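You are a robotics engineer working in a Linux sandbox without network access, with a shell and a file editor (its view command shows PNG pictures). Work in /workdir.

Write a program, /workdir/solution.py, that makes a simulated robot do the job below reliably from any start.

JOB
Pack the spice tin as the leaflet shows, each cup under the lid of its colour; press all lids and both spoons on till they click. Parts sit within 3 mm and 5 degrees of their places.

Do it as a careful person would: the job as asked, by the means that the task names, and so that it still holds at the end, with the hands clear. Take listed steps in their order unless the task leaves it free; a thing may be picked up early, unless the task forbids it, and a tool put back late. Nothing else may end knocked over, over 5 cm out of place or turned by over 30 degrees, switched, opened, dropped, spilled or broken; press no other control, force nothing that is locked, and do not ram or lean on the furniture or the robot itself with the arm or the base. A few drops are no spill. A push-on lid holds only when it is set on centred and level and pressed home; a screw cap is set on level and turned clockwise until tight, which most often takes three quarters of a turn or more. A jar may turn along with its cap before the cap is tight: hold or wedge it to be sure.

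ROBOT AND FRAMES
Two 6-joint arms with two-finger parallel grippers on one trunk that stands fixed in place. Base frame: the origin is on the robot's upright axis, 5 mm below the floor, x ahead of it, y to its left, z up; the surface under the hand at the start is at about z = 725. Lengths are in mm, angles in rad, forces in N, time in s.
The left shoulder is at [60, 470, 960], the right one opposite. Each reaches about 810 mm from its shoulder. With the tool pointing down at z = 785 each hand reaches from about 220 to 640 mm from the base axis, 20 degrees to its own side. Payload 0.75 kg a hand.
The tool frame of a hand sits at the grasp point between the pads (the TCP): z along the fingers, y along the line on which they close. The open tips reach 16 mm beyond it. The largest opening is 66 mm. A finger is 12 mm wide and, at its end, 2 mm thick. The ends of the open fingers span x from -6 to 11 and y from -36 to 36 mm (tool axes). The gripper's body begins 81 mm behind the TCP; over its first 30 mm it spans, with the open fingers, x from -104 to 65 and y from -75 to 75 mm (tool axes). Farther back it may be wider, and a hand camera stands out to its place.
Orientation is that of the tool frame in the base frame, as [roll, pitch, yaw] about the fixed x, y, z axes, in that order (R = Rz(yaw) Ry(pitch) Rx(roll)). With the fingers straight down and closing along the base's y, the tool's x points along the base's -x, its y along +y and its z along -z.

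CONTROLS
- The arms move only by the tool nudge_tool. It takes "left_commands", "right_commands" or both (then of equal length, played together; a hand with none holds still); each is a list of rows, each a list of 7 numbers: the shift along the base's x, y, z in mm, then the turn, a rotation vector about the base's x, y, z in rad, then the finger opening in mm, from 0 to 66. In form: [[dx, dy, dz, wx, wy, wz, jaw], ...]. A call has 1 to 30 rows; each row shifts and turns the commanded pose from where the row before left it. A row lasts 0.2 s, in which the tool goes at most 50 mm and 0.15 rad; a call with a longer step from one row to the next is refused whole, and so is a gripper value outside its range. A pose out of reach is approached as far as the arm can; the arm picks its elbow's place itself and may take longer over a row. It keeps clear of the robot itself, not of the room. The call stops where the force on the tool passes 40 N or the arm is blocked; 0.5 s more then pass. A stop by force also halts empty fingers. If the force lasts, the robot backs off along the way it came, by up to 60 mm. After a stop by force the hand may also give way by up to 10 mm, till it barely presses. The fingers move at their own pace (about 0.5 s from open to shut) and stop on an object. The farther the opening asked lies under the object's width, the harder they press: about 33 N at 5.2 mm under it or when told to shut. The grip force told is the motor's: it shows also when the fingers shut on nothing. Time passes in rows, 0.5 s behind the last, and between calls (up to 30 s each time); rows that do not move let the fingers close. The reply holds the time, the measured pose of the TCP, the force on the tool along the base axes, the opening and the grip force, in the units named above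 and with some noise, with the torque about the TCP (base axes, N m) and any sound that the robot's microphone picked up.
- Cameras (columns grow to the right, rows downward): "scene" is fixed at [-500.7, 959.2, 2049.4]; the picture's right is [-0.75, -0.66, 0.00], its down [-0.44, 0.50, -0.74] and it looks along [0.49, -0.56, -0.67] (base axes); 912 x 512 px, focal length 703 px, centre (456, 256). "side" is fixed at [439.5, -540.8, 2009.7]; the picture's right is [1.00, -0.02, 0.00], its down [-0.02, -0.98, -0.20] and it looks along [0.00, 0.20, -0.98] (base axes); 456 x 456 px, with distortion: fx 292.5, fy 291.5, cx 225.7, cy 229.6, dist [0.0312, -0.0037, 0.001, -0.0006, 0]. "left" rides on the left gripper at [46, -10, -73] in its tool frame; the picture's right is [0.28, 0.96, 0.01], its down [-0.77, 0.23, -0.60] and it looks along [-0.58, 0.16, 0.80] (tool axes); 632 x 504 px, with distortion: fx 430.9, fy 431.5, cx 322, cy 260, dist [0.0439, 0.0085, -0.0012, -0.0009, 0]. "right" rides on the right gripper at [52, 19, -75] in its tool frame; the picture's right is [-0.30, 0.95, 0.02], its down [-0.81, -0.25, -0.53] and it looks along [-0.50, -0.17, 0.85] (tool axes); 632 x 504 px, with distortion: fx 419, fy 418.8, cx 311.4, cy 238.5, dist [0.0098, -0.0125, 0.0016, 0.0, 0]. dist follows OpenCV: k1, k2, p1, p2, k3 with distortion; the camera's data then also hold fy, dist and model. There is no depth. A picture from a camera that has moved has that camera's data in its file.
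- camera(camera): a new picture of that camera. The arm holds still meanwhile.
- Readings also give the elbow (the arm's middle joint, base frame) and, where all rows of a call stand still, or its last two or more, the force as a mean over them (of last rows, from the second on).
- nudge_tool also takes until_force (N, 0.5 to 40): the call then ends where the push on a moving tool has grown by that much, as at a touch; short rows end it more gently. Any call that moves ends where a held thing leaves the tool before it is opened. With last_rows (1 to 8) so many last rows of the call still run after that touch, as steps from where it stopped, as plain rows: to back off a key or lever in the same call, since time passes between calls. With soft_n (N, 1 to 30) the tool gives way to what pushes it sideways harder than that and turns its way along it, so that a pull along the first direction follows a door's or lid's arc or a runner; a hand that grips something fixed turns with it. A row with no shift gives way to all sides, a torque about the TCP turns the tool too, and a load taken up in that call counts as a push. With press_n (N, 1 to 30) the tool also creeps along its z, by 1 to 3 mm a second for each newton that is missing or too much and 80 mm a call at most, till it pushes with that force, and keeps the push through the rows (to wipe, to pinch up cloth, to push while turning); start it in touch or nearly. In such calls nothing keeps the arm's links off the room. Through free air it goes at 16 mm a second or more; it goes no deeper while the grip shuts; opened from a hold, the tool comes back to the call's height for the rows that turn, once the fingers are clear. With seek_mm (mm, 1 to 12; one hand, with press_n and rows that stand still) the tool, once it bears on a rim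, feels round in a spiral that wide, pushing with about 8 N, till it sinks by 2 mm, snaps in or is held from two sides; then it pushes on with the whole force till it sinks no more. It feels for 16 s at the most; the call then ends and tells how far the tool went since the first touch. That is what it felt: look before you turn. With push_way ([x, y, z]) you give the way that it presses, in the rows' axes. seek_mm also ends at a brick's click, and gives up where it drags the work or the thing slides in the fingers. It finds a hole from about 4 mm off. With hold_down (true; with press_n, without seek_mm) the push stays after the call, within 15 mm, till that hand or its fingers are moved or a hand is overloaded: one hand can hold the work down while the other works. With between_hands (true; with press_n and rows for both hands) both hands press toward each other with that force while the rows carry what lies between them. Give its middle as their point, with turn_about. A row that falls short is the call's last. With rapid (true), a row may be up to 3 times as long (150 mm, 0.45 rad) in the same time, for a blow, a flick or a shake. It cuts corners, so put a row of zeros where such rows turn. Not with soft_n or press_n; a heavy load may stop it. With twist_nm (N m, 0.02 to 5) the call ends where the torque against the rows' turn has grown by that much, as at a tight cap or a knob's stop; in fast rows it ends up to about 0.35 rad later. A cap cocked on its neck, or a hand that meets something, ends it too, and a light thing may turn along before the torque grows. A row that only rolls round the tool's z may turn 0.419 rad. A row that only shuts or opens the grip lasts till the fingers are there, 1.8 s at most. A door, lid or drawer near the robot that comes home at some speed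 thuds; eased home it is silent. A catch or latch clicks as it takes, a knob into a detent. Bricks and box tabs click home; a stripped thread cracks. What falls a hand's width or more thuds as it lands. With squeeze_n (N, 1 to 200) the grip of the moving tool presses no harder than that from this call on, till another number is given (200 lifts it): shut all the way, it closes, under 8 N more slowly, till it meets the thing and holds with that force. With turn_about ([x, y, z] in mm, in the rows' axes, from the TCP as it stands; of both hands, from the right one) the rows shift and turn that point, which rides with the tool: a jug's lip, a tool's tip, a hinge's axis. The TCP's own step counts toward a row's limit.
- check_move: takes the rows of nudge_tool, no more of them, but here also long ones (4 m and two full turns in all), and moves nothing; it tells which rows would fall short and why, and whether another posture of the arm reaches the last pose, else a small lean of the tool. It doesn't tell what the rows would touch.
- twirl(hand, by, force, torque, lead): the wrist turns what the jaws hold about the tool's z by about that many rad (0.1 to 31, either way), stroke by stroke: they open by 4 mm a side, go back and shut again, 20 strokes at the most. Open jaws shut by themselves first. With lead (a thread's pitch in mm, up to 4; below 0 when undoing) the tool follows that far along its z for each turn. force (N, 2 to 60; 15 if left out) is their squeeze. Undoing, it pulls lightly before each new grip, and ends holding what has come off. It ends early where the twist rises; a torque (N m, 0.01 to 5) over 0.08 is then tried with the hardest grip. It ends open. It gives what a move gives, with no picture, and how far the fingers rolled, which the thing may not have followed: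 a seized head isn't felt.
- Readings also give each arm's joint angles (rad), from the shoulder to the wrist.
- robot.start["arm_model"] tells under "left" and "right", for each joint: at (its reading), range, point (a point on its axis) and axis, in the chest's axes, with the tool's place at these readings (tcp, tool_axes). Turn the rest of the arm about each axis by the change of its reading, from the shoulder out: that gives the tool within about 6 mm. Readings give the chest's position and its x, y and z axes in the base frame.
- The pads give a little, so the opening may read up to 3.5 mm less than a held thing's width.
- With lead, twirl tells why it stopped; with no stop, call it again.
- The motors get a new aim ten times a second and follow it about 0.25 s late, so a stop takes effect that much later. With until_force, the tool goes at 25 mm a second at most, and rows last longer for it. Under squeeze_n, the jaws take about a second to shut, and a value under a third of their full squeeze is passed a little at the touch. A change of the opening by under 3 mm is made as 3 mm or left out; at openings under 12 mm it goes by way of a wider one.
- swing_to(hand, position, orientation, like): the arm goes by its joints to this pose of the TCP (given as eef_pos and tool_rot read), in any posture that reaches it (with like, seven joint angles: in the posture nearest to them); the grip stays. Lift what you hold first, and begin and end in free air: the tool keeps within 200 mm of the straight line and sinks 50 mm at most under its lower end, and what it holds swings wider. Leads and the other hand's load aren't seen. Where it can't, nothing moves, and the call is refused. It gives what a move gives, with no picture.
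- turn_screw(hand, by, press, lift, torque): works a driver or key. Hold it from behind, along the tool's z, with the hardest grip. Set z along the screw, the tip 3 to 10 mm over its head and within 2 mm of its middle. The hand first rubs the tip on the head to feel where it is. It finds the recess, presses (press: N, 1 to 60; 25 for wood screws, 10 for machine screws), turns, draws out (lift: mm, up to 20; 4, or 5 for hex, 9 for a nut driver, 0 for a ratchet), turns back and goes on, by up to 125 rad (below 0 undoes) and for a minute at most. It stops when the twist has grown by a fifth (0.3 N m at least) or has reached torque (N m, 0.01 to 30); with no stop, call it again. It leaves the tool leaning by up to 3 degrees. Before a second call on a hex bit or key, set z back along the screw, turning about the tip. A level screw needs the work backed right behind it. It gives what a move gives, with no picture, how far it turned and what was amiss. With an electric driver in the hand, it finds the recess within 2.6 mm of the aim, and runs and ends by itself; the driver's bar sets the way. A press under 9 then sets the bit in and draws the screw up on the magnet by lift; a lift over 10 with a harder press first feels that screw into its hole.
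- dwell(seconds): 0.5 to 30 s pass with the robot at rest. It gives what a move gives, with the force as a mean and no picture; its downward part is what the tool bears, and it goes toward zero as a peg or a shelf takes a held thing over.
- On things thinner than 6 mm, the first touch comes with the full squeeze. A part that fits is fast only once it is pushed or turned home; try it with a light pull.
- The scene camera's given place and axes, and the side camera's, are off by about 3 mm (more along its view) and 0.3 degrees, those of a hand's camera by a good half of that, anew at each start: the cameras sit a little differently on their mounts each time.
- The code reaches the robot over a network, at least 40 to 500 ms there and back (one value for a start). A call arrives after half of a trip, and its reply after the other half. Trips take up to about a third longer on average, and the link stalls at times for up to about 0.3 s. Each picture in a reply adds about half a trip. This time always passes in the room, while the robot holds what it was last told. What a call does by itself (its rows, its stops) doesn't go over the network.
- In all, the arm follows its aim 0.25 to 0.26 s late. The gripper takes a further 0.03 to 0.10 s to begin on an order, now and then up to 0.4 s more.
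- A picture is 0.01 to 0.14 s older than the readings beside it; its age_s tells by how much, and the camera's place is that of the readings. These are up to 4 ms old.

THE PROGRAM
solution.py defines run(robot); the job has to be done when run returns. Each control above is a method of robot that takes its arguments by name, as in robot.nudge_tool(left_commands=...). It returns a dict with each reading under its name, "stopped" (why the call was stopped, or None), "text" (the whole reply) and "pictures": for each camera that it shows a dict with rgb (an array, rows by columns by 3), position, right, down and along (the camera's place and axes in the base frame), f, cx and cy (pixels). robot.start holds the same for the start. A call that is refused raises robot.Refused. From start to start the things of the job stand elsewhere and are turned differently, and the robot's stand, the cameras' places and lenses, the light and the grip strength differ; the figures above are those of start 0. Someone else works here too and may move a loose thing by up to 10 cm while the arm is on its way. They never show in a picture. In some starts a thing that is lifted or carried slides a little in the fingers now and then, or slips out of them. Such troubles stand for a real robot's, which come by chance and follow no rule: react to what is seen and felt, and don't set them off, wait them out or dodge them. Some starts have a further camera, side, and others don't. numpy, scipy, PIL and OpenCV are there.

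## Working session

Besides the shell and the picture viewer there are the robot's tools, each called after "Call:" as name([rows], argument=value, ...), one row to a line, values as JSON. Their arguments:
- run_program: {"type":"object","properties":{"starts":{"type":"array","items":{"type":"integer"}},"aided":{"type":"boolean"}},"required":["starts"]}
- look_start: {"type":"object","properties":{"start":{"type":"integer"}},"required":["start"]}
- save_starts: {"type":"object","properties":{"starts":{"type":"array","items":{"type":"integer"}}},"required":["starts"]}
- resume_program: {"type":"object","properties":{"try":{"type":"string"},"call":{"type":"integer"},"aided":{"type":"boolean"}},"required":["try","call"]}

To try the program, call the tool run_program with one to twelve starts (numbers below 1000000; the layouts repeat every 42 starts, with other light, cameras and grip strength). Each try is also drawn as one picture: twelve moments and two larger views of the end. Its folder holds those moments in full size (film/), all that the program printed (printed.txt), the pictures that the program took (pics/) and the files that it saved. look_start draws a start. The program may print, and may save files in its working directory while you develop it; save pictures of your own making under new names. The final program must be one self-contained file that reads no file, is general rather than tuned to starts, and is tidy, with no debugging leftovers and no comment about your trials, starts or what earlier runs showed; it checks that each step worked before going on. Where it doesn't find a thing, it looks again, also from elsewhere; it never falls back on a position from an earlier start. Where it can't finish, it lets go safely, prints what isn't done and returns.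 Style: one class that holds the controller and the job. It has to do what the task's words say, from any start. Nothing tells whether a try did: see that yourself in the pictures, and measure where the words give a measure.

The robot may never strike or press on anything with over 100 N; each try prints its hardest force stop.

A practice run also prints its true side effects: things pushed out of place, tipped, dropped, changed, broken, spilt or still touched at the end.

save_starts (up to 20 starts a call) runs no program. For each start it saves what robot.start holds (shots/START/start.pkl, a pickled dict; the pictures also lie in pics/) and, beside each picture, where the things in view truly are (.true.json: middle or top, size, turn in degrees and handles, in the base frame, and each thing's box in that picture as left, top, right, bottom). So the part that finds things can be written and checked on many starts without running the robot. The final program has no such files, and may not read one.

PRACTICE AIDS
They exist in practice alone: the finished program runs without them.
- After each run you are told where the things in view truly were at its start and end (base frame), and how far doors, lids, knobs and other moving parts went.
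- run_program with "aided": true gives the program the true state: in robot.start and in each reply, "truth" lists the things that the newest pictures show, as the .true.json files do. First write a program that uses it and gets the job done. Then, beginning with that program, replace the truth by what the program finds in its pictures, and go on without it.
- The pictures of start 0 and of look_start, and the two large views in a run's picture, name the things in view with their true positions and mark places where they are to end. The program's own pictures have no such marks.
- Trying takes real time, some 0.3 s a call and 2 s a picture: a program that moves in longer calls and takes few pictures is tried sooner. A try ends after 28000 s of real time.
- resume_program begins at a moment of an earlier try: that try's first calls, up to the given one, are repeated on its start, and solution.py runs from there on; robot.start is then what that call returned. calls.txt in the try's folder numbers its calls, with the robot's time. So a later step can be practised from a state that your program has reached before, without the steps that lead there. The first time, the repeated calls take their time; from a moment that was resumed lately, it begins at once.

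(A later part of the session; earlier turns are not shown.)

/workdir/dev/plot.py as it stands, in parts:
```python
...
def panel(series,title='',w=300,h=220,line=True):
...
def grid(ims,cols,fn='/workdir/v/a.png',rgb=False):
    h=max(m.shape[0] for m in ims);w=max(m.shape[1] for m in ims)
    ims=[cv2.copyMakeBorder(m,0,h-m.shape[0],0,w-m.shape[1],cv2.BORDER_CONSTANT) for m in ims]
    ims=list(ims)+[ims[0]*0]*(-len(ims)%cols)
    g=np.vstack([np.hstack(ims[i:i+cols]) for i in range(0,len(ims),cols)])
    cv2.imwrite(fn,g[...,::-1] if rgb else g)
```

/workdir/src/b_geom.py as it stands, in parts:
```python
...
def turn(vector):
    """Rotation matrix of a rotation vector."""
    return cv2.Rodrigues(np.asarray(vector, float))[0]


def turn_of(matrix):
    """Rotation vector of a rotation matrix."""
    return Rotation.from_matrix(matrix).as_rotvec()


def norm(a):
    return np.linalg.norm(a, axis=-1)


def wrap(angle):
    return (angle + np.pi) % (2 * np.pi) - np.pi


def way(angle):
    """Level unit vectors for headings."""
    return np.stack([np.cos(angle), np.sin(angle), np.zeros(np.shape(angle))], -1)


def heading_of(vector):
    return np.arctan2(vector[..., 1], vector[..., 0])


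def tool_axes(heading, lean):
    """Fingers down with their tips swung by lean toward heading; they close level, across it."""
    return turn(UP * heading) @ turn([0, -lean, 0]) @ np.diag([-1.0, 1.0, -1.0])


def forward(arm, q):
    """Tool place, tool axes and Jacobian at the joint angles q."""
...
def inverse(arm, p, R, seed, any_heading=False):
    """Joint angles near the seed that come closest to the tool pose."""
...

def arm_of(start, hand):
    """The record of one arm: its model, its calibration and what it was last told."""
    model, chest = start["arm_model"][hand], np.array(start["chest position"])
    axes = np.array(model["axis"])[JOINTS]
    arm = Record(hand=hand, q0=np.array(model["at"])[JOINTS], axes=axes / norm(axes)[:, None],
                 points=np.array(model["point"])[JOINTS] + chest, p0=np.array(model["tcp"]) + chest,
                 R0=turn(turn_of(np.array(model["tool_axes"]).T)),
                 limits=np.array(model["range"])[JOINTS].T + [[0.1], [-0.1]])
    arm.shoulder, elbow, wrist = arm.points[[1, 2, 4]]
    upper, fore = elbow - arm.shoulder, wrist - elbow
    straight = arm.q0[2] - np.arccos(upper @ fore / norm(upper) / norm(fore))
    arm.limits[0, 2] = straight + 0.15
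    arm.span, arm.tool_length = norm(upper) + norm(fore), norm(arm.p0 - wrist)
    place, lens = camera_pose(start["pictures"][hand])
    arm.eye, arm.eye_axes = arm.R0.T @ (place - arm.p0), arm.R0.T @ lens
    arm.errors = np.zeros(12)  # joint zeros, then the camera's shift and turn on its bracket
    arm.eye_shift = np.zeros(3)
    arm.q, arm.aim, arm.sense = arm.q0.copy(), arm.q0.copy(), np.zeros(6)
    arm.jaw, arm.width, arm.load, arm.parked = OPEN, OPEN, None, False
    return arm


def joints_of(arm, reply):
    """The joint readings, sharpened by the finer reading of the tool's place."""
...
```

```bash
cd /workdir && cat > src/g_control.py <<'EOF'


class Trouble(Exception):
    """A step did not work out."""


class Packer:
    """Moves the arms, keeps track of the parts and packs the tin."""

    def __init__(self, robot):
        self.robot = robot
        self.arms = self.right, self.left = [arm_of(robot.start, hand) for hand in HANDS]
        self.clicks = 0

    # ------------------------------------------------------------ the controller

    def read(self, reply):
        for arm in self.arms:
            arm.q, arm.width = joints_of(arm, reply), reply[arm.hand + "_gripper_width"]
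            arm.p, arm.axes, arm.J = forward(arm, arm.q + arm.errors[:6])
            arm.force = np.array(reply[arm.hand + "_ft_force"])
        self.clicks += "click" in reply["text"]

    def send(self, arm, aims):
        """Leads the commanded pose through the given joint angles. False where the call was stopped."""
        rows, (p, R, _) = [], forward(arm, arm.aim)
        for aim in aims:
            at, axes, _ = forward(arm, aim)
            step = np.r_[at - p, turn_of(axes @ R.T)]
            parts = 1 + int(max(norm(step[:3]) / 49, norm(step[3:]) / 0.145))
            rows += [(step / parts).tolist() + [float(arm.jaw)]] * parts
            p, R = at, axes
        arm.aim, arm.parked = aims[-1], False
        for first in range(0, len(rows), 30):
            reply = self.robot.nudge_tool(**{arm.hand + "_commands": rows[first:first + 30]})
            self.read(reply)
            if reply["stopped"]:
                arm.aim, arm.sense = arm.q, np.zeros(6)
                return False
        return True

    def follow(self, arm, path, rest=1):
        """Moves along joint angles, leading each joint by what its friction holds it back."""
        aims, q = [], arm.q
        spare = arm.aim - q - lead(arm, q, arm.sense)
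        for goal in path:
            arm.sense = np.clip(arm.sense + (goal - q) / 0.0008, -1, 1)
            spare = spare * np.exp(-np.abs(goal - q) / 0.25)
            aims.append(goal + lead(arm, goal, arm.sense) + spare)
            q = goal
        return self.send(arm, aims + aims[-1:] * rest)

    def move(self, arm, *legs, rest=1):
        """Goes in straight lines through legs of place, axes and millimetres a row."""
        path, q = [], arm.q + arm.errors[:6]
        for place, axes, pace in legs:
            p, R, _ = forward(arm, q)
            goal = inverse(arm, place, axes, q if norm(place - p) < 120 else posture(arm, place, axes))
            count = 1 + int(max(norm(place - p), 330 * np.abs(goal - q).max()) / pace)
            for share in np.arange(1, count) / count:
                path.append(inverse(arm, p + share * (place - p), turn(share * turn_of(axes @ R.T)) @ R,
                                    q + share * (goal - q), any_heading=True))
            path.append(goal)
            q = goal
        return self.follow(arm, [q - arm.errors[:6] for q in path], rest)

    def synchronise(self, arm):
        """Sets the commanded pose, which cannot be read, to a known one."""
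        aim = arm.q + lead(arm, arm.q, arm.sense)
        p, R, _ = forward(arm, aim)
        try:
            self.read(self.robot.swing_to(hand=arm.hand, position=p.tolist(), like=np.insert(aim, 2, 0).tolist(),
                                          orientation=Rotation.from_matrix(R).as_euler("xyz").tolist()))
            arm.aim = aim
        except self.robot.Refused:
            pass
EOF
cat >> src/b_geom.py <<'EOF'
EOF
python - <<'EOF'
s=open('/workdir/src/b_geom.py').read()
s=s.replace('def arm_of','''def posture(arm, p, R):
    """Rough joint angles for a tool pose, with the elbow up and the forearm unrolled."""
    wrist = p - arm.tool_length * R[:, 2] - arm.shoulder
    heading, rise = heading_of(wrist), np.arcsin(wrist[2] / norm(wrist))
    bend = np.arccos(min(norm(wrist) / arm.span, 0.99))
    dip = np.arctan2(-R[2, 2], R[:, 2] @ way(heading))
    return np.array([heading, np.pi / 2 - bend - rise - arm.straight, arm.straight + 2 * bend, 0,
                     dip - bend + rise, wrap(heading + np.pi / 2 - heading_of(R[:, 1]))])


def lead(arm, q, sense):
    """How far each joint's aim lies ahead of the joint while it moves in the given sense."""
    lever = np.abs(forward(arm, q)[2][2]) / 500
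    return sense * np.array([0.002, 0.018 * lever[1] ** 1.5, 0.006, 0.002, 0.004, 0.003]) - [0, 0.010, 0.006, 0, 0, 0]


def arm_of''')
s=s.replace('''    straight = arm.q0[2] - np.arccos(upper @ fore / norm(upper) / norm(fore))
    arm.limits[0, 2] = straight + 0.15''','''    arm.straight = arm.q0[2] - np.arccos(upper @ fore / norm(upper) / norm(fore))
    arm.limits[0, 2] = arm.straight + 0.25''')
open('/workdir/src/b_geom.py','w').write(s)
EOF
cat > dev/build.py <<'EOF'
import sys,glob
s=''.join(open(f).read() for f in sorted(glob.glob('/workdir/src/*.py')))
for f in sys.argv[1:]: s+='\n\n'+open('/workdir/dev/'+f).read()
open('/workdir/solution.py','w').write(s);compile(s,'solution.py','exec')
EOF
cat > dev/x_fric.py <<'EOF'
import pickle
def run(robot):
    P=Packer(robot);P.read(robot.start);log=[];rng=np.random.default_rng(1)
    for a,s in zip(P.arms,(1,-1)):
        P.move(a,(a.p*[1,1,0]+[-40,0,1080],a.axes,45),(a.shoulder+300*way(s*.45)+UP*120,tool_axes(s*.45,0),45));P.synchronise(a)
    for a,s in zip(P.arms,(1,-1)):
        for r,lean in ((250,0),(350,0),(450,0),(520,0),(560,0),(585,0),(620,.3),(645,.3),(660,.6),(700,.6),(515,.6),(400,.6),(300,.6)):
            h=s*rng.uniform(.75,.95);p=a.shoulder*[1,1,0]+r*way(h)+UP*865;R=tool_axes(h+(rng.uniform(-1,1) if lean==0 else 0),lean)
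            def note(tag,t): log.append((a.hand,r,lean,tag,a.p-t,turn_of(a.axes@R.T),a.aim-a.q,a.sense.copy(),a.q,a.J,a.force))
            P.move(a,(p+UP*30,R,45),(p,R,10),rest=2);note('arr',p)
            for i in range(2): P.move(a,(p-UP*3*(i+1),R,5));note('c%d'%i,p-UP*3*(i+1))
            P.move(a,(p-UP*36,R,6));note('down',p-UP*36)
            for i in range(2): P.move(a,(p-UP*(33-3*i),R,5));note('u%d'%i,p-UP*(33-3*i))
            P.move(a,(p,R,6));note('up',p)
        P.move(a,(a.shoulder+300*way(s*.45)+UP*120,tool_axes(s*.45,0),45))
    pickle.dump(log,open('log.pkl','wb'))
EOF
python dev/build.py x_fric.py && python - <<'EOF'
exec(open('/workdir/dev/off.py').read())
S=pickle.load(open('/workdir/shots/0/start.pkl','rb'))
for h in HANDS:
    a=arm_of(S,h);print(a.q0,posture(a,a.p0,a.R0),a.limits)
    p=a.shoulder+[400,100,-150];R=tool_axes(.9,.5);q=posture(a,p,R);t=time.time();q2=inverse(a,p,R,q);print(q,q2,forward(a,q2)[0]-p,turn_of(forward(a,q2)[1]@R.T)*1e3,time.time()-t)
print(S.keys())
EOF
```

```text
[0.92 0.36 1.13 0.   1.67 0.92] [0.92 0.35 1.13 0.   1.68 0.92] [[-2.95 -1.72  0.45 -2.95 -1.73 -2.95]
 [ 2.95  1.12  3.01  2.95  2.1   2.95]]
[ 0.07  0.33  2.14  0.    0.32 -0.83] [ 0.07  0.34  2.14  0.89  0.47 -1.6 ] [0.02 0.01 0.04] [-0.2   0.21 -0.11] 0.0020945072174072266
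[0.47 0.3  1.48 0.   1.37 0.47] [-0.47  0.3   1.48  0.    1.38 -0.47] [[-2.95 -1.72  0.45 -2.95 -1.73 -2.95]
 [ 2.95  1.12  3.01  2.95  2.1   2.95]]
[ 0.07  0.33  2.14  0.    0.32 -0.83] [-0.07  0.34  2.14 -0.89  0.47  1.6 ] [0.05 0.03 0.08] [-0.39  0.43 -0.4 ] 0.002777099609375
dict_keys(['stopped', 'text', 'clock', 'left_eef_pos', 'left_tool_rot', 'left_ft_force', 'left_moment', 'left_gripper_width', 'left_finger_force', 'left_joint angles', 'left_elbow', 'right_eef_pos', 'right_tool_rot', 'right_ft_force', 'right_moment', 'right_gripper_width', 'right_finger_force', 'right_joint angles', 'right_elbow', 'chest position', 'chest axes', 'pictures', 'arm_model'])
```

```bash
cd /workdir && python - <<'EOF'
s=open('/workdir/src/b_geom.py').read()
s=s.replace('''    return np.array([heading, np.pi / 2 - bend - rise - arm.straight, arm.straight + 2 * bend, 0,
                     dip - bend + rise, wrap(heading + np.pi / 2 - heading_of(R[:, 1]))])''','''    return np.array([arm.side * heading, np.pi / 2 - bend - rise - arm.straight, arm.straight + 2 * bend, 0,
                     dip - bend + rise, arm.side * wrap(heading + np.pi / 2 - heading_of(R[:, 1]))])''')
s=s.replace('''    upper, fore =''','''    arm.side = -np.sign(arm.shoulder[1])  # the left arm mirrors the right one
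    upper, fore =''')
open('/workdir/src/b_geom.py','w').write(s)
EOF
python dev/build.py x_fric.py
```

```text
(no output)
```

Call:
run_program(starts=[0,9,12], aided=true)

```text
start 0: the program ran to its end; ended at 4219 s after 704 calls; force stops 5, the hardest at 49 N; side effects: masala tin on the floor; masala cup tray was pushed out of place; picture: runs/012_start0/film.png
truly, at the start (base frame, mm): round spice tin middle [425.0, -130.0, 754.0], turned 1.0 degrees; salt cup middle [438.0, -470.0, 747.0], turned -66.0 degrees; turmeric cup middle [562.0, -338.0, 747.0], turned -172.0 degrees; mustard cup middle [493.0, -369.0, 747.0], turned -179.0 degrees; chilli cup middle [495.0, -303.0, 747.0], turned 42.0 degrees; cardamom cup middle [529.0, -441.0, 747.0], turned 22.0 degrees; masala cup middle [423.0, -315.0, 747.0], turned -122.0 degrees; cumin cup middle [397.0, -383.0, 747.0], turned 148.0 degrees; white cup lid middle [498.0, 296.0, 739.0], turned 113.0 degrees; yellow cup lid middle [579.0, 277.0, 739.0], turned -145.0 degrees; black cup lid middle [527.0, 230.0, 739.0], turned -134.0 degrees; red cup lid middle [433.0, 237.0, 739.0], turned 148.0 degrees; green cup lid middle [554.0, 338.0, 739.0], turned -153.0 degrees; orange cup lid middle [441.0, 376.0, 739.0], turned -38.0 degrees; brown cup lid middle [437.0, 307.0, 739.0], turned 89.0 degrees; glass tin lid middle [479.0, 94.0, 747.0], turned -168.0 degrees
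truly, at the end (base frame, mm): round spice tin middle [317.0, -91.0, 34.0], turned -48.0 degrees; salt cup middle [422.0, -311.0, 756.0], turned 150.0 degrees; turmeric cup middle [445.0, -120.0, 747.0], turned -142.0 degrees; mustard cup middle [387.0, -234.0, 747.0], turned -111.0 degrees; chilli cup middle [357.0, -179.0, 747.0], turned 92.0 degrees; cardamom cup middle [418.0, -165.0, 747.0], turned -21.0 degrees; masala cup middle [319.0, -228.0, 747.0], turned -108.0 degrees; cumin cup middle [343.0, -277.0, 747.0], turned 163.0 degrees; white cup lid middle [501.0, 311.0, 739.0], turned 110.0 degrees; yellow cup lid middle [581.0, 289.0, 739.0], turned -147.0 degrees; black cup lid middle [527.0, 244.0, 739.0], turned -137.0 degrees; red cup lid middle [434.0, 255.0, 739.0], turned 145.0 degrees; green cup lid middle [559.0, 351.0, 739.0], turned -155.0 degrees; orange cup lid middle [447.0, 394.0, 739.0], turned -40.0 degrees; brown cup lid middle [440.0, 325.0, 739.0], turned 86.0 degrees; glass tin lid middle [473.0, 111.0, 747.0], turned -171.0 degrees

start 9: the program ran to its end; ended at 4314 s after 1018 calls; force stops 6, the hardest at 42 N; side effects: none; picture: runs/012_start9/film.png
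truly, at the start (base frame, mm): round spice tin middle [514.0, -19.0, 755.0], turned -76.0 degrees; salt cup middle [541.0, -260.0, 748.0], turned -131.0 degrees; turmeric cup middle [497.0, -309.0, 748.0], turned -149.0 degrees; mustard cup middle [616.0, -260.0, 748.0], turned 47.0 degrees; chilli cup middle [470.0, -238.0, 748.0], turned 136.0 degrees; cardamom cup middle [585.0, -328.0, 748.0], turned -97.0 degrees; masala cup middle [596.0, -192.0, 748.0], turned 152.0 degrees; cumin cup middle [526.0, -176.0, 748.0], turned -78.0 degrees; white cup lid middle [541.0, 458.0, 740.0], turned 101.0 degrees; yellow cup lid middle [447.0, 350.0, 740.0], turned 31.0 degrees; black cup lid middle [471.0, 434.0, 740.0], turned 150.0 degrees; red cup lid middle [487.0, 492.0, 740.0], turned -45.0 degrees; green cup lid middle [424.0, 490.0, 740.0], turned -80.0 degrees; orange cup lid middle [413.0, 408.0, 740.0], turned -26.0 degrees; brown cup lid middle [524.0, 384.0, 740.0], turned 147.0 degrees; glass tin lid middle [539.0, 232.0, 748.0], turned 92.0 degrees
truly, at the end (base frame, mm): round spice tin middle [514.0, -19.0, 755.0], turned -76.0 degrees; salt cup middle [541.0, -260.0, 748.0], turned -131.0 degrees; turmeric cup middle [497.0, -309.0, 748.0], turned -149.0 degrees; mustard cup middle [616.0, -260.0, 748.0], turned 47.0 degrees; chilli cup middle [470.0, -238.0, 748.0], turned 136.0 degrees; cardamom cup middle [585.0, -328.0, 748.0], turned -97.0 degrees; masala cup middle [596.0, -192.0, 748.0], turned 152.0 degrees; cumin cup middle [526.0, -176.0, 748.0], turned -78.0 degrees; white cup lid middle [541.0, 458.0, 740.0], turned 101.0 degrees; yellow cup lid middle [447.0, 350.0, 740.0], turned 31.0 degrees; black cup lid middle [471.0, 434.0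, 740.0], turned 150.0 degrees; red cup lid middle [487.0, 492.0, 740.0], turned -45.0 degrees; green cup lid middle [424.0, 490.0, 740.0], turned -80.0 degrees; orange cup lid middle [413.0, 408.0, 740.0], turned -26.0 degrees; brown cup lid middle [524.0, 384.0, 740.0], turned 147.0 degrees; glass tin lid middle [539.0, 232.0, 748.0], turned 92.0 degrees

start 12: the program ran to its end; ended at 4775 s after 795 calls; force stops 7, the hardest at 41 N; side effects: pot cover was pushed out of place; picture: runs/012_start12/film.png
truly, at the start (base frame, mm): round spice tin middle [523.0, -34.0, 753.0], turned -90.0 degrees; salt cup middle [398.0, -236.0, 745.0], turned -36.0 degrees; turmeric cup middle [475.0, -344.0, 745.0], turned 84.0 degrees; mustard cup middle [493.0, -270.0, 745.0], turned -137.0 degrees; chilli cup middle [550.0, -322.0, 745.0], turned 16.0 degrees; cardamom cup middle [397.0, -328.0, 745.0], turned 65.0 degrees; masala cup middle [562.0, -248.0, 745.0], turned 51.0 degrees; cumin cup middle [474.0, -204.0, 745.0], turned -9.0 degrees; white cup lid middle [584.0, 472.0, 737.0], turned -44.0 degrees; yellow cup lid middle [570.0, 345.0, 737.0], turned 10.0 degrees; black cup lid middle [619.0, 410.0, 737.0], turned -124.0 degrees; red cup lid middle [508.0, 491.0, 737.0], turned -155.0 degrees; green cup lid middle [543.0, 421.0, 737.0], turned -60.0 degrees; orange cup lid middle [498.0, 361.0, 737.0], turned 164.0 degrees; brown cup lid middle [471.0, 425.0, 737.0], turned -48.0 degrees; glass tin lid middle [524.0, 191.0, 745.0], turned -33.0 degrees
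truly, at the end (base frame, mm): round spice tin middle [523.0, -34.0, 753.0], turned -90.0 degrees; salt cup middle [409.0, -279.0, 745.0], turned -54.0 degrees; turmeric cup middle [493.0, -394.0, 745.0], turned 104.0 degrees; mustard cup middle [531.0, -353.0, 745.0], turned -143.0 degrees; chilli cup middle [583.0, -374.0, 745.0], turned 50.0 degrees; cardamom cup middle [438.0, -390.0, 745.0], turned 62.0 degrees; masala cup middle [588.0, -298.0, 745.0], turned 65.0 degrees; cumin cup middle [419.0, -224.0, 745.0], turned 19.0 degrees; white cup lid middle [584.0, 472.0, 737.0], turned -44.0 degrees; yellow cup lid middle [570.0, 345.0, 737.0], turned 10.0 degrees; black cup lid middle [619.0, 410.0, 737.0], turned -124.0 degrees; red cup lid middle [508.0, 491.0, 737.0], turned -155.0 degrees; green cup lid middle [543.0, 421.0, 737.0], turned -60.0 degrees; orange cup lid middle [498.0, 361.0, 737.0], turned 164.0 degrees; brown cup lid middle [471.0, 425.0, 737.0], turned -48.0 degrees; glass tin lid middle [524.0, 191.0, 745.0], turned -33.0 degrees
```

```bash
cd /workdir; cat > dev/a_fric.py <<'EOF'
exec(open('/workdir/dev/off.py').read())
runs=sorted(glob.glob('/workdir/runs/*/log.pkl'))[-int(sys.argv[1]):];ims=[];A=[]
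for f in runs:
    L=pickle.load(open(f,'rb'));A+=L
    for j in range(6):
        ser=[]
        for h in HANDS:
            for sg in (1,-1):
                E=[e for e in L if e[0]==h and e[7][j]*sg>.99 and e[3] in ('arr','down','up')]
                ser.append(([e[1] for e in E],[e[6][j]*1e3 for e in E]))
        ims.append(panel(ser,f.split('/')[-2]+' j%d'%j,line=False))
for tag in dict.fromkeys(e[3] for e in A):
    E=[e for e in A if e[3]==tag];D=np.array([[e[4]@way(hd),e[4]@way(hd+np.pi/2),e[4][2],norm(e[5][:2])*1e3] for e in E for hd in [e[8][0]*(1 if e[0]=='right' else -1)]])
    print(tag,'mean',D.mean(0),'sd',D.std(0),'max',abs(D).max(0))
    ims.append(panel([([e[1] for e in E],D[:,i]) for i in range(3)],tag+' rad(b) tan(r) z(g)',line=False))
grid(ims,6)
EOF
python dev/a_fric.py 3
```

```text
arr mean [-87.4   37.07  59.87 728.68] sd [215.08 184.53 115.55 495.21] max [1034.57  666.2   363.75 2693.85]
c0 mean [-111.43   23.66   65.46  768.61] sd [192.4  221.33  84.83 610.16] max [ 759.38  828.46  244.61 2972.24]
c1 mean [-91.63  48.95  65.11 717.67] sd [177.52 226.3   96.84 495.78] max [ 515.5   958.07  299.59 2433.9 ]
down mean [-116.54   32.2    94.91  732.47] sd [240.05 187.01 100.32 476.69] max [ 849.86  622.3   306.61 2505.56]
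u0 mean [-114.67   54.42   84.55  679.74] sd [188.61 212.35 118.72 421.21] max [ 718.74  762.64  522.89 1889.13]
u1 mean [-102.85   56.97   95.53  746.28] sd [191.12 238.45 107.38 530.72] max [ 819.61  928.53  474.34 2831.21]
up mean [-80.86  73.04  69.81 697.76] sd [154.14 229.72 127.23 506.61] max [ 514.09  830.65  456.65 2557.09]
```

View /workdir/v/a.png

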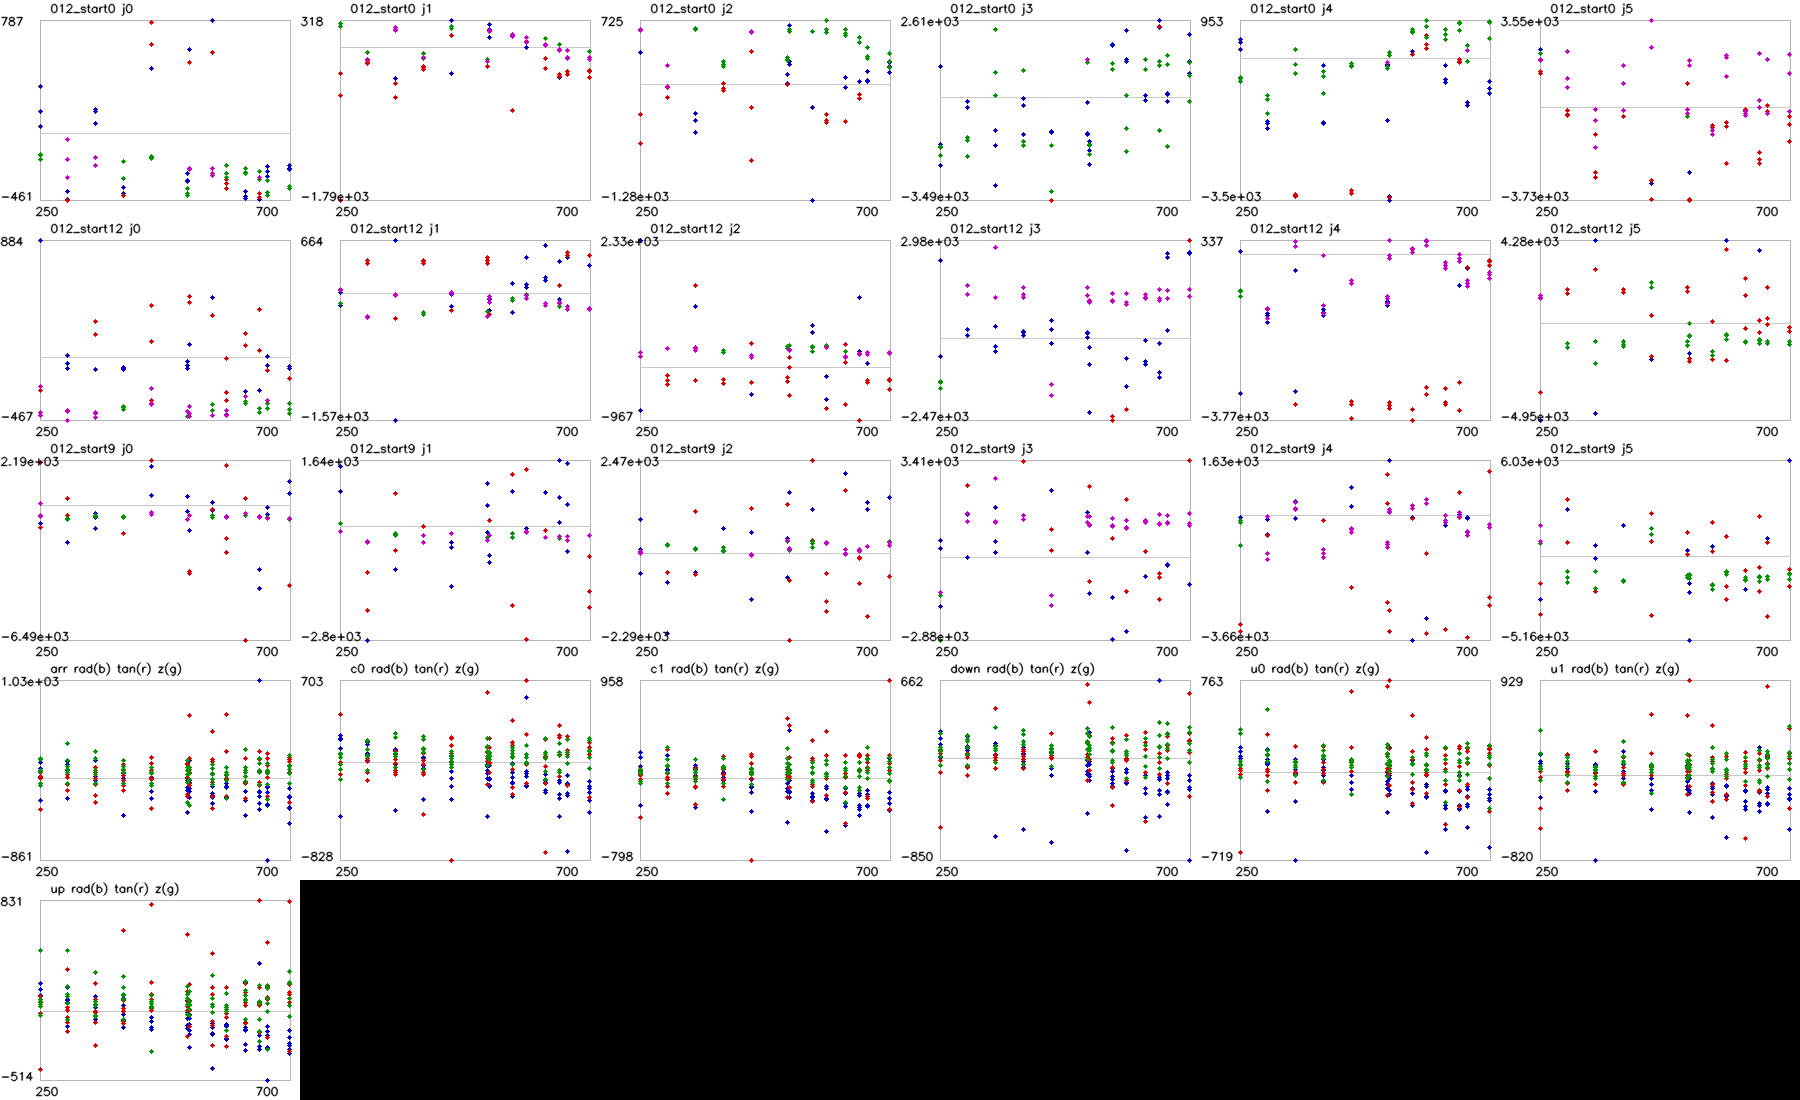

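```bash
cd /workdir; head -12 runs/012_start0/calls.txt | cut -c1-600; python - <<'EOF'
import pickle,numpy as np
np.set_printoptions(precision=3,suppress=True,linewidth=220)
for r in (0,9):
  L=pickle.load(open(f'/workdir/runs/012_start{r}/log.pkl','rb'))
  for h in ('right','left'):
    for e in [e for e in L if e[0]==h][:4]: print(e[:4],e[4],e[5],e[6],e[8])
EOF
```

```text
1 7.3 s nudge_tool
2 13.4 s nudge_tool
3 14.5 s swing_to
4 21.6 s nudge_tool
5 26.9 s nudge_tool
6 28.4 s swing_to
7 35.3 s nudge_tool
8 36.1 s nudge_tool
9 37.2 s nudge_tool
10 47.5 s nudge_tool
11 54.0 s nudge_tool
12 60.6 s nudge_tool
('right', 250, 0, 'arr') [  6.343   8.16  -52.107] [-1.12   0.278 -1.541] [ 0.327 -1.791  0.365  1.049  0.213  2.366] [ 1.22   1.036  0.299 -0.262  1.939  0.592]
('right', 250, 0, 'c0') [115.578 217.043 -20.063] [-0.652  0.772 -1.874] [ 0.233 -0.546 -1.008 -2.693 -3.112 -1.443] [ 0.758  1.128  1.621  1.04   1.41  -0.107]
('right', 250, 0, 'c1') [ 75.653 247.864 -29.511] [-0.764  0.949 -1.694] [ 0.053 -0.679 -1.099 -2.11   0.428  1.896] [ 0.958  1.336  1.531  1.065  1.589 -0.194]
('right', 250, 0, 'down') [ 57.407 174.903 -56.466] [-0.875  0.684 -1.585] [ 0.051 -0.572 -0.654 -2.306  0.471  1.469] [ 0.842  1.33   1.138  0.795  1.686 -0.139]
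('left', 250, 0, 'arr') [206.632 -32.811  82.841] [0.025 0.053 0.246] [-0.183  0.236  0.617 -1.991 -0.505  2.186] [ 0.462  0.342  1.537  0.494  1.122 -0.677]
('left', 250, 0, 'c0') [214.422 -20.605  75.329] [0.054 0.06  0.295] [-0.141  0.255  0.613 -1.725 -0.485  1.953] [ 0.432  0.355  1.492  0.478  1.121 -0.634]
('left', 250, 0, 'c1') [216.618 -17.867  87.477] [0.051 0.036 0.309] [-0.142  0.288  0.611 -1.723 -0.497  1.941] [ 0.433  0.333  1.477  0.476  1.121 -0.618]
('left', 250, 0, 'down') [221.374  -9.885  97.448] [0.089 0.064 0.34 ] [-0.147  0.28   0.605 -1.669 -0.58   1.903] [ 0.392  0.363  1.455  0.422  1.08  -0.576]
('right', 250, 0, 'arr') [-160.222 -370.24   206.424] [-1.159 -0.367 -1.962] [-1.085  1.485 -0.541 -1.71  -3.211 -3.546] [ 0.221 -0.372  2.732  0.135  1.475  0.589]
('right', 250, 0, 'c0') [-377.034 -484.572 -146.497] [-1.672  1.749 -0.971] [-2.192 -0.093  0.062  0.255 -0.17  -1.229] [ 1.647 -0.06   1.16  -0.881  2.273 -0.032]
('right', 250, 0, 'c1') [ -48.659 -464.399   64.394] [-0.918  0.215 -2.31 ] [ 0.078  0.726 -1.108  0.409 -3.925 -3.632] [ 0.512  0.395  1.542 -1.183  2.194  0.675]
('right', 250, 0, 'down') [  36.044 -572.     215.958] [-0.989 -0.281 -1.774] [ 2.057  0.871  0.905  0.578 -3.405 -1.646] [ 0.04   0.271  1.01  -1.942  1.668  1.121]
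('left', 250, 0, 'arr') [ 65.71  -18.754 199.364] [-0.168 -0.056  0.032] [ 0.106  0.073  0.044 -2.882 -0.872  1.942] [ 0.625 -0.195  2.182  0.136  1.405  0.396]
('left', 250, 0, 'c0') [ 34.018 -33.332  45.171] [ 0.054  0.424 -0.162] [-0.323 -0.14  -0.048  1.217 -0.51  -1.036] [0.724 0.294 2.222 0.03  1.347 0.576]
('left', 250, 0, 'c1') [ 17.249 -50.338  45.993] [ 0.045  0.413 -0.372] [-0.578 -0.161  0.025 -1.172 -0.267  0.862] [ 1.001  0.184  2.317 -0.045  1.386  0.592]
('left', 250, 0, 'down') [ 19.396 -63.4    79.873] [ 0.024  0.402 -0.398] [-0.523 -0.131  0.016 -1.315 -0.156  0.963] [1.049 0.141 2.322 0.023 1.353 0.499]
```

```bash
cd /workdir && ls -R src dev | head -60 && cat src/a_head.py src/b_geom.py
```

```text
dev:
a_fric.py
ba0.py
build.py
fing.py
fing2.py
fing3.py
fit0.py
kp.py
lib0.py
off.py
plot.py
src_v0
t1.py
t2.py
tomo.py
top.py
x_fric.py

dev/src_v0:
a_head.py
b_geom.py
c_calib.py

src:
a_head.py
b_geom.py
c_calib.py
d_vision.py
e_parts.py
g_control.py
"""Packs the spice tin with two soft arms that are guided by their hand cameras."""
from types import SimpleNamespace as Record

import cv2
import numpy as np
from scipy import sparse
from scipy.optimize import linear_sum_assignment
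from scipy.sparse.csgraph import connected_components
from scipy.spatial import cKDTree
from scipy.spatial.transform import Rotation

HANDS = ("right", "left")
JOINTS = [0, 1, 3, 4, 5, 6]  # the readings list a seventh joint that cannot move
UP = np.array([0.0, 0.0, 1.0])
OPEN = 66.0
TIP = np.array([3.0, 0.0, 16.5])  # the point between the fingertips, in tool axes
# Sections of a finger: z, its edges in x, and its faces in y from half the opening.
FINGER = np.array([[16.5, -2.0, 8.0, 0.15, 2.3], [-38.5, -21.5, 19.3, 5.5, 25.5],
                   [-49.0, -25.5, 30.0, 6.5, 27.5], [-61.0, -29.0, 30.0, 7.0, 28.0]])


# ---------------------------------------------------------------- geometry

def turn(vector):
    """Rotation matrix of a rotation vector."""
    return cv2.Rodrigues(np.asarray(vector, float))[0]


def turn_of(matrix):
    """Rotation vector of a rotation matrix."""
    return Rotation.from_matrix(matrix).as_rotvec()


def norm(a):
    return np.linalg.norm(a, axis=-1)


def wrap(angle):
    return (angle + np.pi) % (2 * np.pi) - np.pi


def way(angle):
    """Level unit vectors for headings."""
    return np.stack([np.cos(angle), np.sin(angle), np.zeros(np.shape(angle))], -1)


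def heading_of(vector):
    return np.arctan2(vector[..., 1], vector[..., 0])


def tool_axes(heading, lean):
    """Fingers down with their tips swung by lean toward heading; they close level, across it."""
    return turn(UP * heading) @ turn([0, -lean, 0]) @ np.diag([-1.0, 1.0, -1.0])


def forward(arm, q):
    """Tool place, tool axes and Jacobian at the joint angles q."""
    R, t = np.eye(3), np.zeros(3)
    axes, points = np.empty((6, 3)), np.empty((6, 3))
    for i, (axis, point, angle) in enumerate(zip(arm.axes, arm.points, q - arm.q0)):
        axes[i], points[i] = R @ axis, R @ point + t
        R = R @ turn(axis * angle)
        t = points[i] - R @ point
    p = R @ arm.p0 + t
    return p, R @ arm.R0, np.vstack([np.cross(axes, p - points).T, axes.T])


def inverse(arm, p, R, seed, any_heading=False):
    """Joint angles near the seed that come closest to the tool pose."""
    q, weight = seed.copy(), np.array([1, 1, 1, 300, 300, 0.0 if any_heading else 150.0])
    for _ in range(80):
        at, axes, J = forward(arm, q)
        rest = R @ axes.T
        miss = np.r_[p - at, rest[2, 1], -rest[2, 0], np.arctan2(rest[1, 0] - rest[0, 1], rest[0, 0] + rest[1, 1])]
        J = J * weight[:, None]
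        step = np.linalg.solve(J.T @ J + 30 * np.eye(6), J.T @ (miss * weight) + 5 * (seed - q))
        q = np.clip(q + step / max(1, np.abs(step).max() / 0.25), *arm.limits)
        if norm(step) < 1e-4:
            break
    return q


def posture(arm, p, R):
    """Rough joint angles for a tool pose, with the elbow up and the forearm unrolled."""
    wrist = p - arm.tool_length * R[:, 2] - arm.shoulder
    heading, rise = heading_of(wrist), np.arcsin(wrist[2] / norm(wrist))
    bend = np.arccos(min(norm(wrist) / arm.span, 0.99))
    dip = np.arctan2(-R[2, 2], R[:, 2] @ way(heading))
    return np.array([arm.side * heading, np.pi / 2 - bend - rise - arm.straight, arm.straight + 2 * bend, 0,
                     dip - bend + rise, arm.side * wrap(heading + np.pi / 2 - heading_of(R[:, 1]))])


def lead(arm, q, sense):
    """How far each joint's aim lies ahead of the joint while it moves in the given sense."""
    lever = np.abs(forward(arm, q)[2][2]) / 500
    return sense * np.array([0.002, 0.018 * lever[1] ** 1.5, 0.006, 0.002, 0.004, 0.003]) - [0, 0.010, 0.006, 0, 0, 0]


def arm_of(start, hand):
    """The record of one arm: its model, its calibration and what it was last told."""
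    model, chest = start["arm_model"][hand], np.array(start["chest position"])
    axes = np.array(model["axis"])[JOINTS]
    arm = Record(hand=hand, q0=np.array(model["at"])[JOINTS], axes=axes / norm(axes)[:, None],
                 points=np.array(model["point"])[JOINTS] + chest, p0=np.array(model["tcp"]) + chest,
                 R0=turn(turn_of(np.array(model["tool_axes"]).T)),
                 limits=np.array(model["range"])[JOINTS].T + [[0.1], [-0.1]])
    arm.shoulder, elbow, wrist = arm.points[[1, 2, 4]]
    arm.side = -np.sign(arm.shoulder[1])  # the left arm mirrors the right one
    upper, fore = elbow - arm.shoulder, wrist - elbow
    arm.straight = arm.q0[2] - np.arccos(upper @ fore / norm(upper) / norm(fore))
    arm.limits[0, 2] = arm.straight + 0.25
    arm.span, arm.tool_length = norm(upper) + norm(fore), norm(arm.p0 - wrist)
    place, lens = camera_pose(start["pictures"][hand])
    arm.eye, arm.eye_axes = arm.R0.T @ (place - arm.p0), arm.R0.T @ lens
    arm.errors = np.zeros(12)  # joint zeros, then the camera's shift and turn on its bracket
    arm.eye_shift = np.zeros(3)
    arm.q, arm.aim, arm.sense = arm.q0.copy(), arm.q0.copy(), np.zeros(6)
    arm.jaw, arm.width, arm.load, arm.parked = OPEN, OPEN, None, False
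    return arm


def joints_of(arm, reply):
    """The joint readings, sharpened by the finer reading of the tool's place."""
    q = np.array(reply[arm.hand + "_joint angles"])[JOINTS]
    p, R, J = forward(arm, q)
    read = Rotation.from_euler("xyz", reply[arm.hand + "_tool_rot"]).as_matrix()
    weight = np.repeat([1 / 0.1, 1 / 0.0006], 3)
    miss, J = np.r_[reply[arm.hand + "_eef_pos"] - p, turn_of(read @ R.T)] * weight, J * weight[:, None]
    return q + np.linalg.solve(J.T @ J + np.eye(6) / 0.0006 ** 2, J.T @ miss)


# ---------------------------------------------------------------- cameras

def camera_pose(picture):
    axes = np.c_[picture["right"], picture["down"], picture["along"]]
    return np.array(picture["position"], float), turn(turn_of(axes))


def view_of(picture, arm):
    """A hand's picture, freed of distortion, with the joint angles at which it was taken."""
    f, rgb = picture["f"], np.ascontiguousarray(picture["rgb"])
    K = np.array([[f, 0, picture["cx"]], [0, picture.get("fy", f), picture["cy"]], [0, 0, 1]], float)
    maps = cv2.initUndistortRectifyMap(K, np.array(picture.get("dist", np.zeros(5)), float), None, K,
                                       rgb.shape[1::-1], cv2.CV_32FC1)
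    inside = np.pad(np.ones(np.subtract(rgb.shape[:2], 6), np.uint8), 3)
    view = Record(rgb=cv2.remap(rgb, *maps, cv2.INTER_CUBIC, borderMode=cv2.BORDER_REPLICATE).astype(np.float32),
                  clear=cv2.remap(inside, *maps, cv2.INTER_NEAREST) & inside,
                  K=K, arm=arm, slop=np.zeros(6), q=arm.q.copy(), width=arm.width)
    place, lens = camera_pose(picture)
    p, R, J = forward(arm, view.q)
    axes = lens @ arm.eye_axes.T
    weight = np.repeat([1 / 0.1, 1 / 0.0004], 3)
    miss, J = np.r_[place - axes @ arm.eye - p, turn_of(axes @ R.T)] * weight, J * weight[:, None]
    view.q += np.linalg.solve(J.T @ J + np.eye(6) / 0.001 ** 2, J.T @ miss)
    pose_view(view)
    return view


def pose_view(view):
    """Puts the tool and the camera of a view where the calibration says that they were."""
    arm = view.arm
    p, axes, view.J = forward(arm, view.q + arm.errors[:6])
    view.p, view.axes = p + view.slop[:3], turn(view.slop[3:]) @ axes
    eye, lens = bracket(arm)
    view.C, view.R = view.p + view.axes @ eye, view.axes @ lens


def bracket(arm):
    """The calibrated place and axes of a hand's camera in its tool frame."""
    twist = turn(arm.errors[9:])
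    return twist @ (arm.eye + arm.eye_shift) + arm.errors[6:9], twist @ arm.eye_axes


def project(view, points):
    local = (points - view.C) @ view.R @ view.K.T
    return np.clip(local[..., :2] / np.maximum(local[..., 2:], 1.0), -20000, 20000)


def hide(view, corners, margin):
    """Marks what a convex body covers in a view as not to be looked at."""
    hull = cv2.convexHull(project(view, corners).round().astype(np.int32))
    cv2.fillConvexPoly(view.clear, hull, 0)
    cv2.polylines(view.clear, [hull], True, 0, 2 * margin + 1)


def finger_corners(opening):
    """Corners by finger, section and corner, in tool axes."""
    return np.array([[[(x, side * (y + opening / 2), cut[0]) for x in cut[1:3] for y in cut[3:]]
                      for cut in FINGER] for side in (-1, 1)])


def hide_fingers(view, margin):
    for finger in finger_corners(view.width) @ view.axes.T + view.p:
        for i in range(len(finger) - 1):
            hide(view, np.vstack(finger[i:i + 2]), margin)


def sample(view, pixels):
    """Colours at a grid of pixels, and which of them are in sight."""
    pixels = pixels.astype(np.float32)
    return (cv2.remap(view.rgb, pixels, None, cv2.INTER_LINEAR, borderMode=cv2.BORDER_REPLICATE),
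            cv2.remap(view.clear, pixels, None, cv2.INTER_NEAREST) > 0)
```

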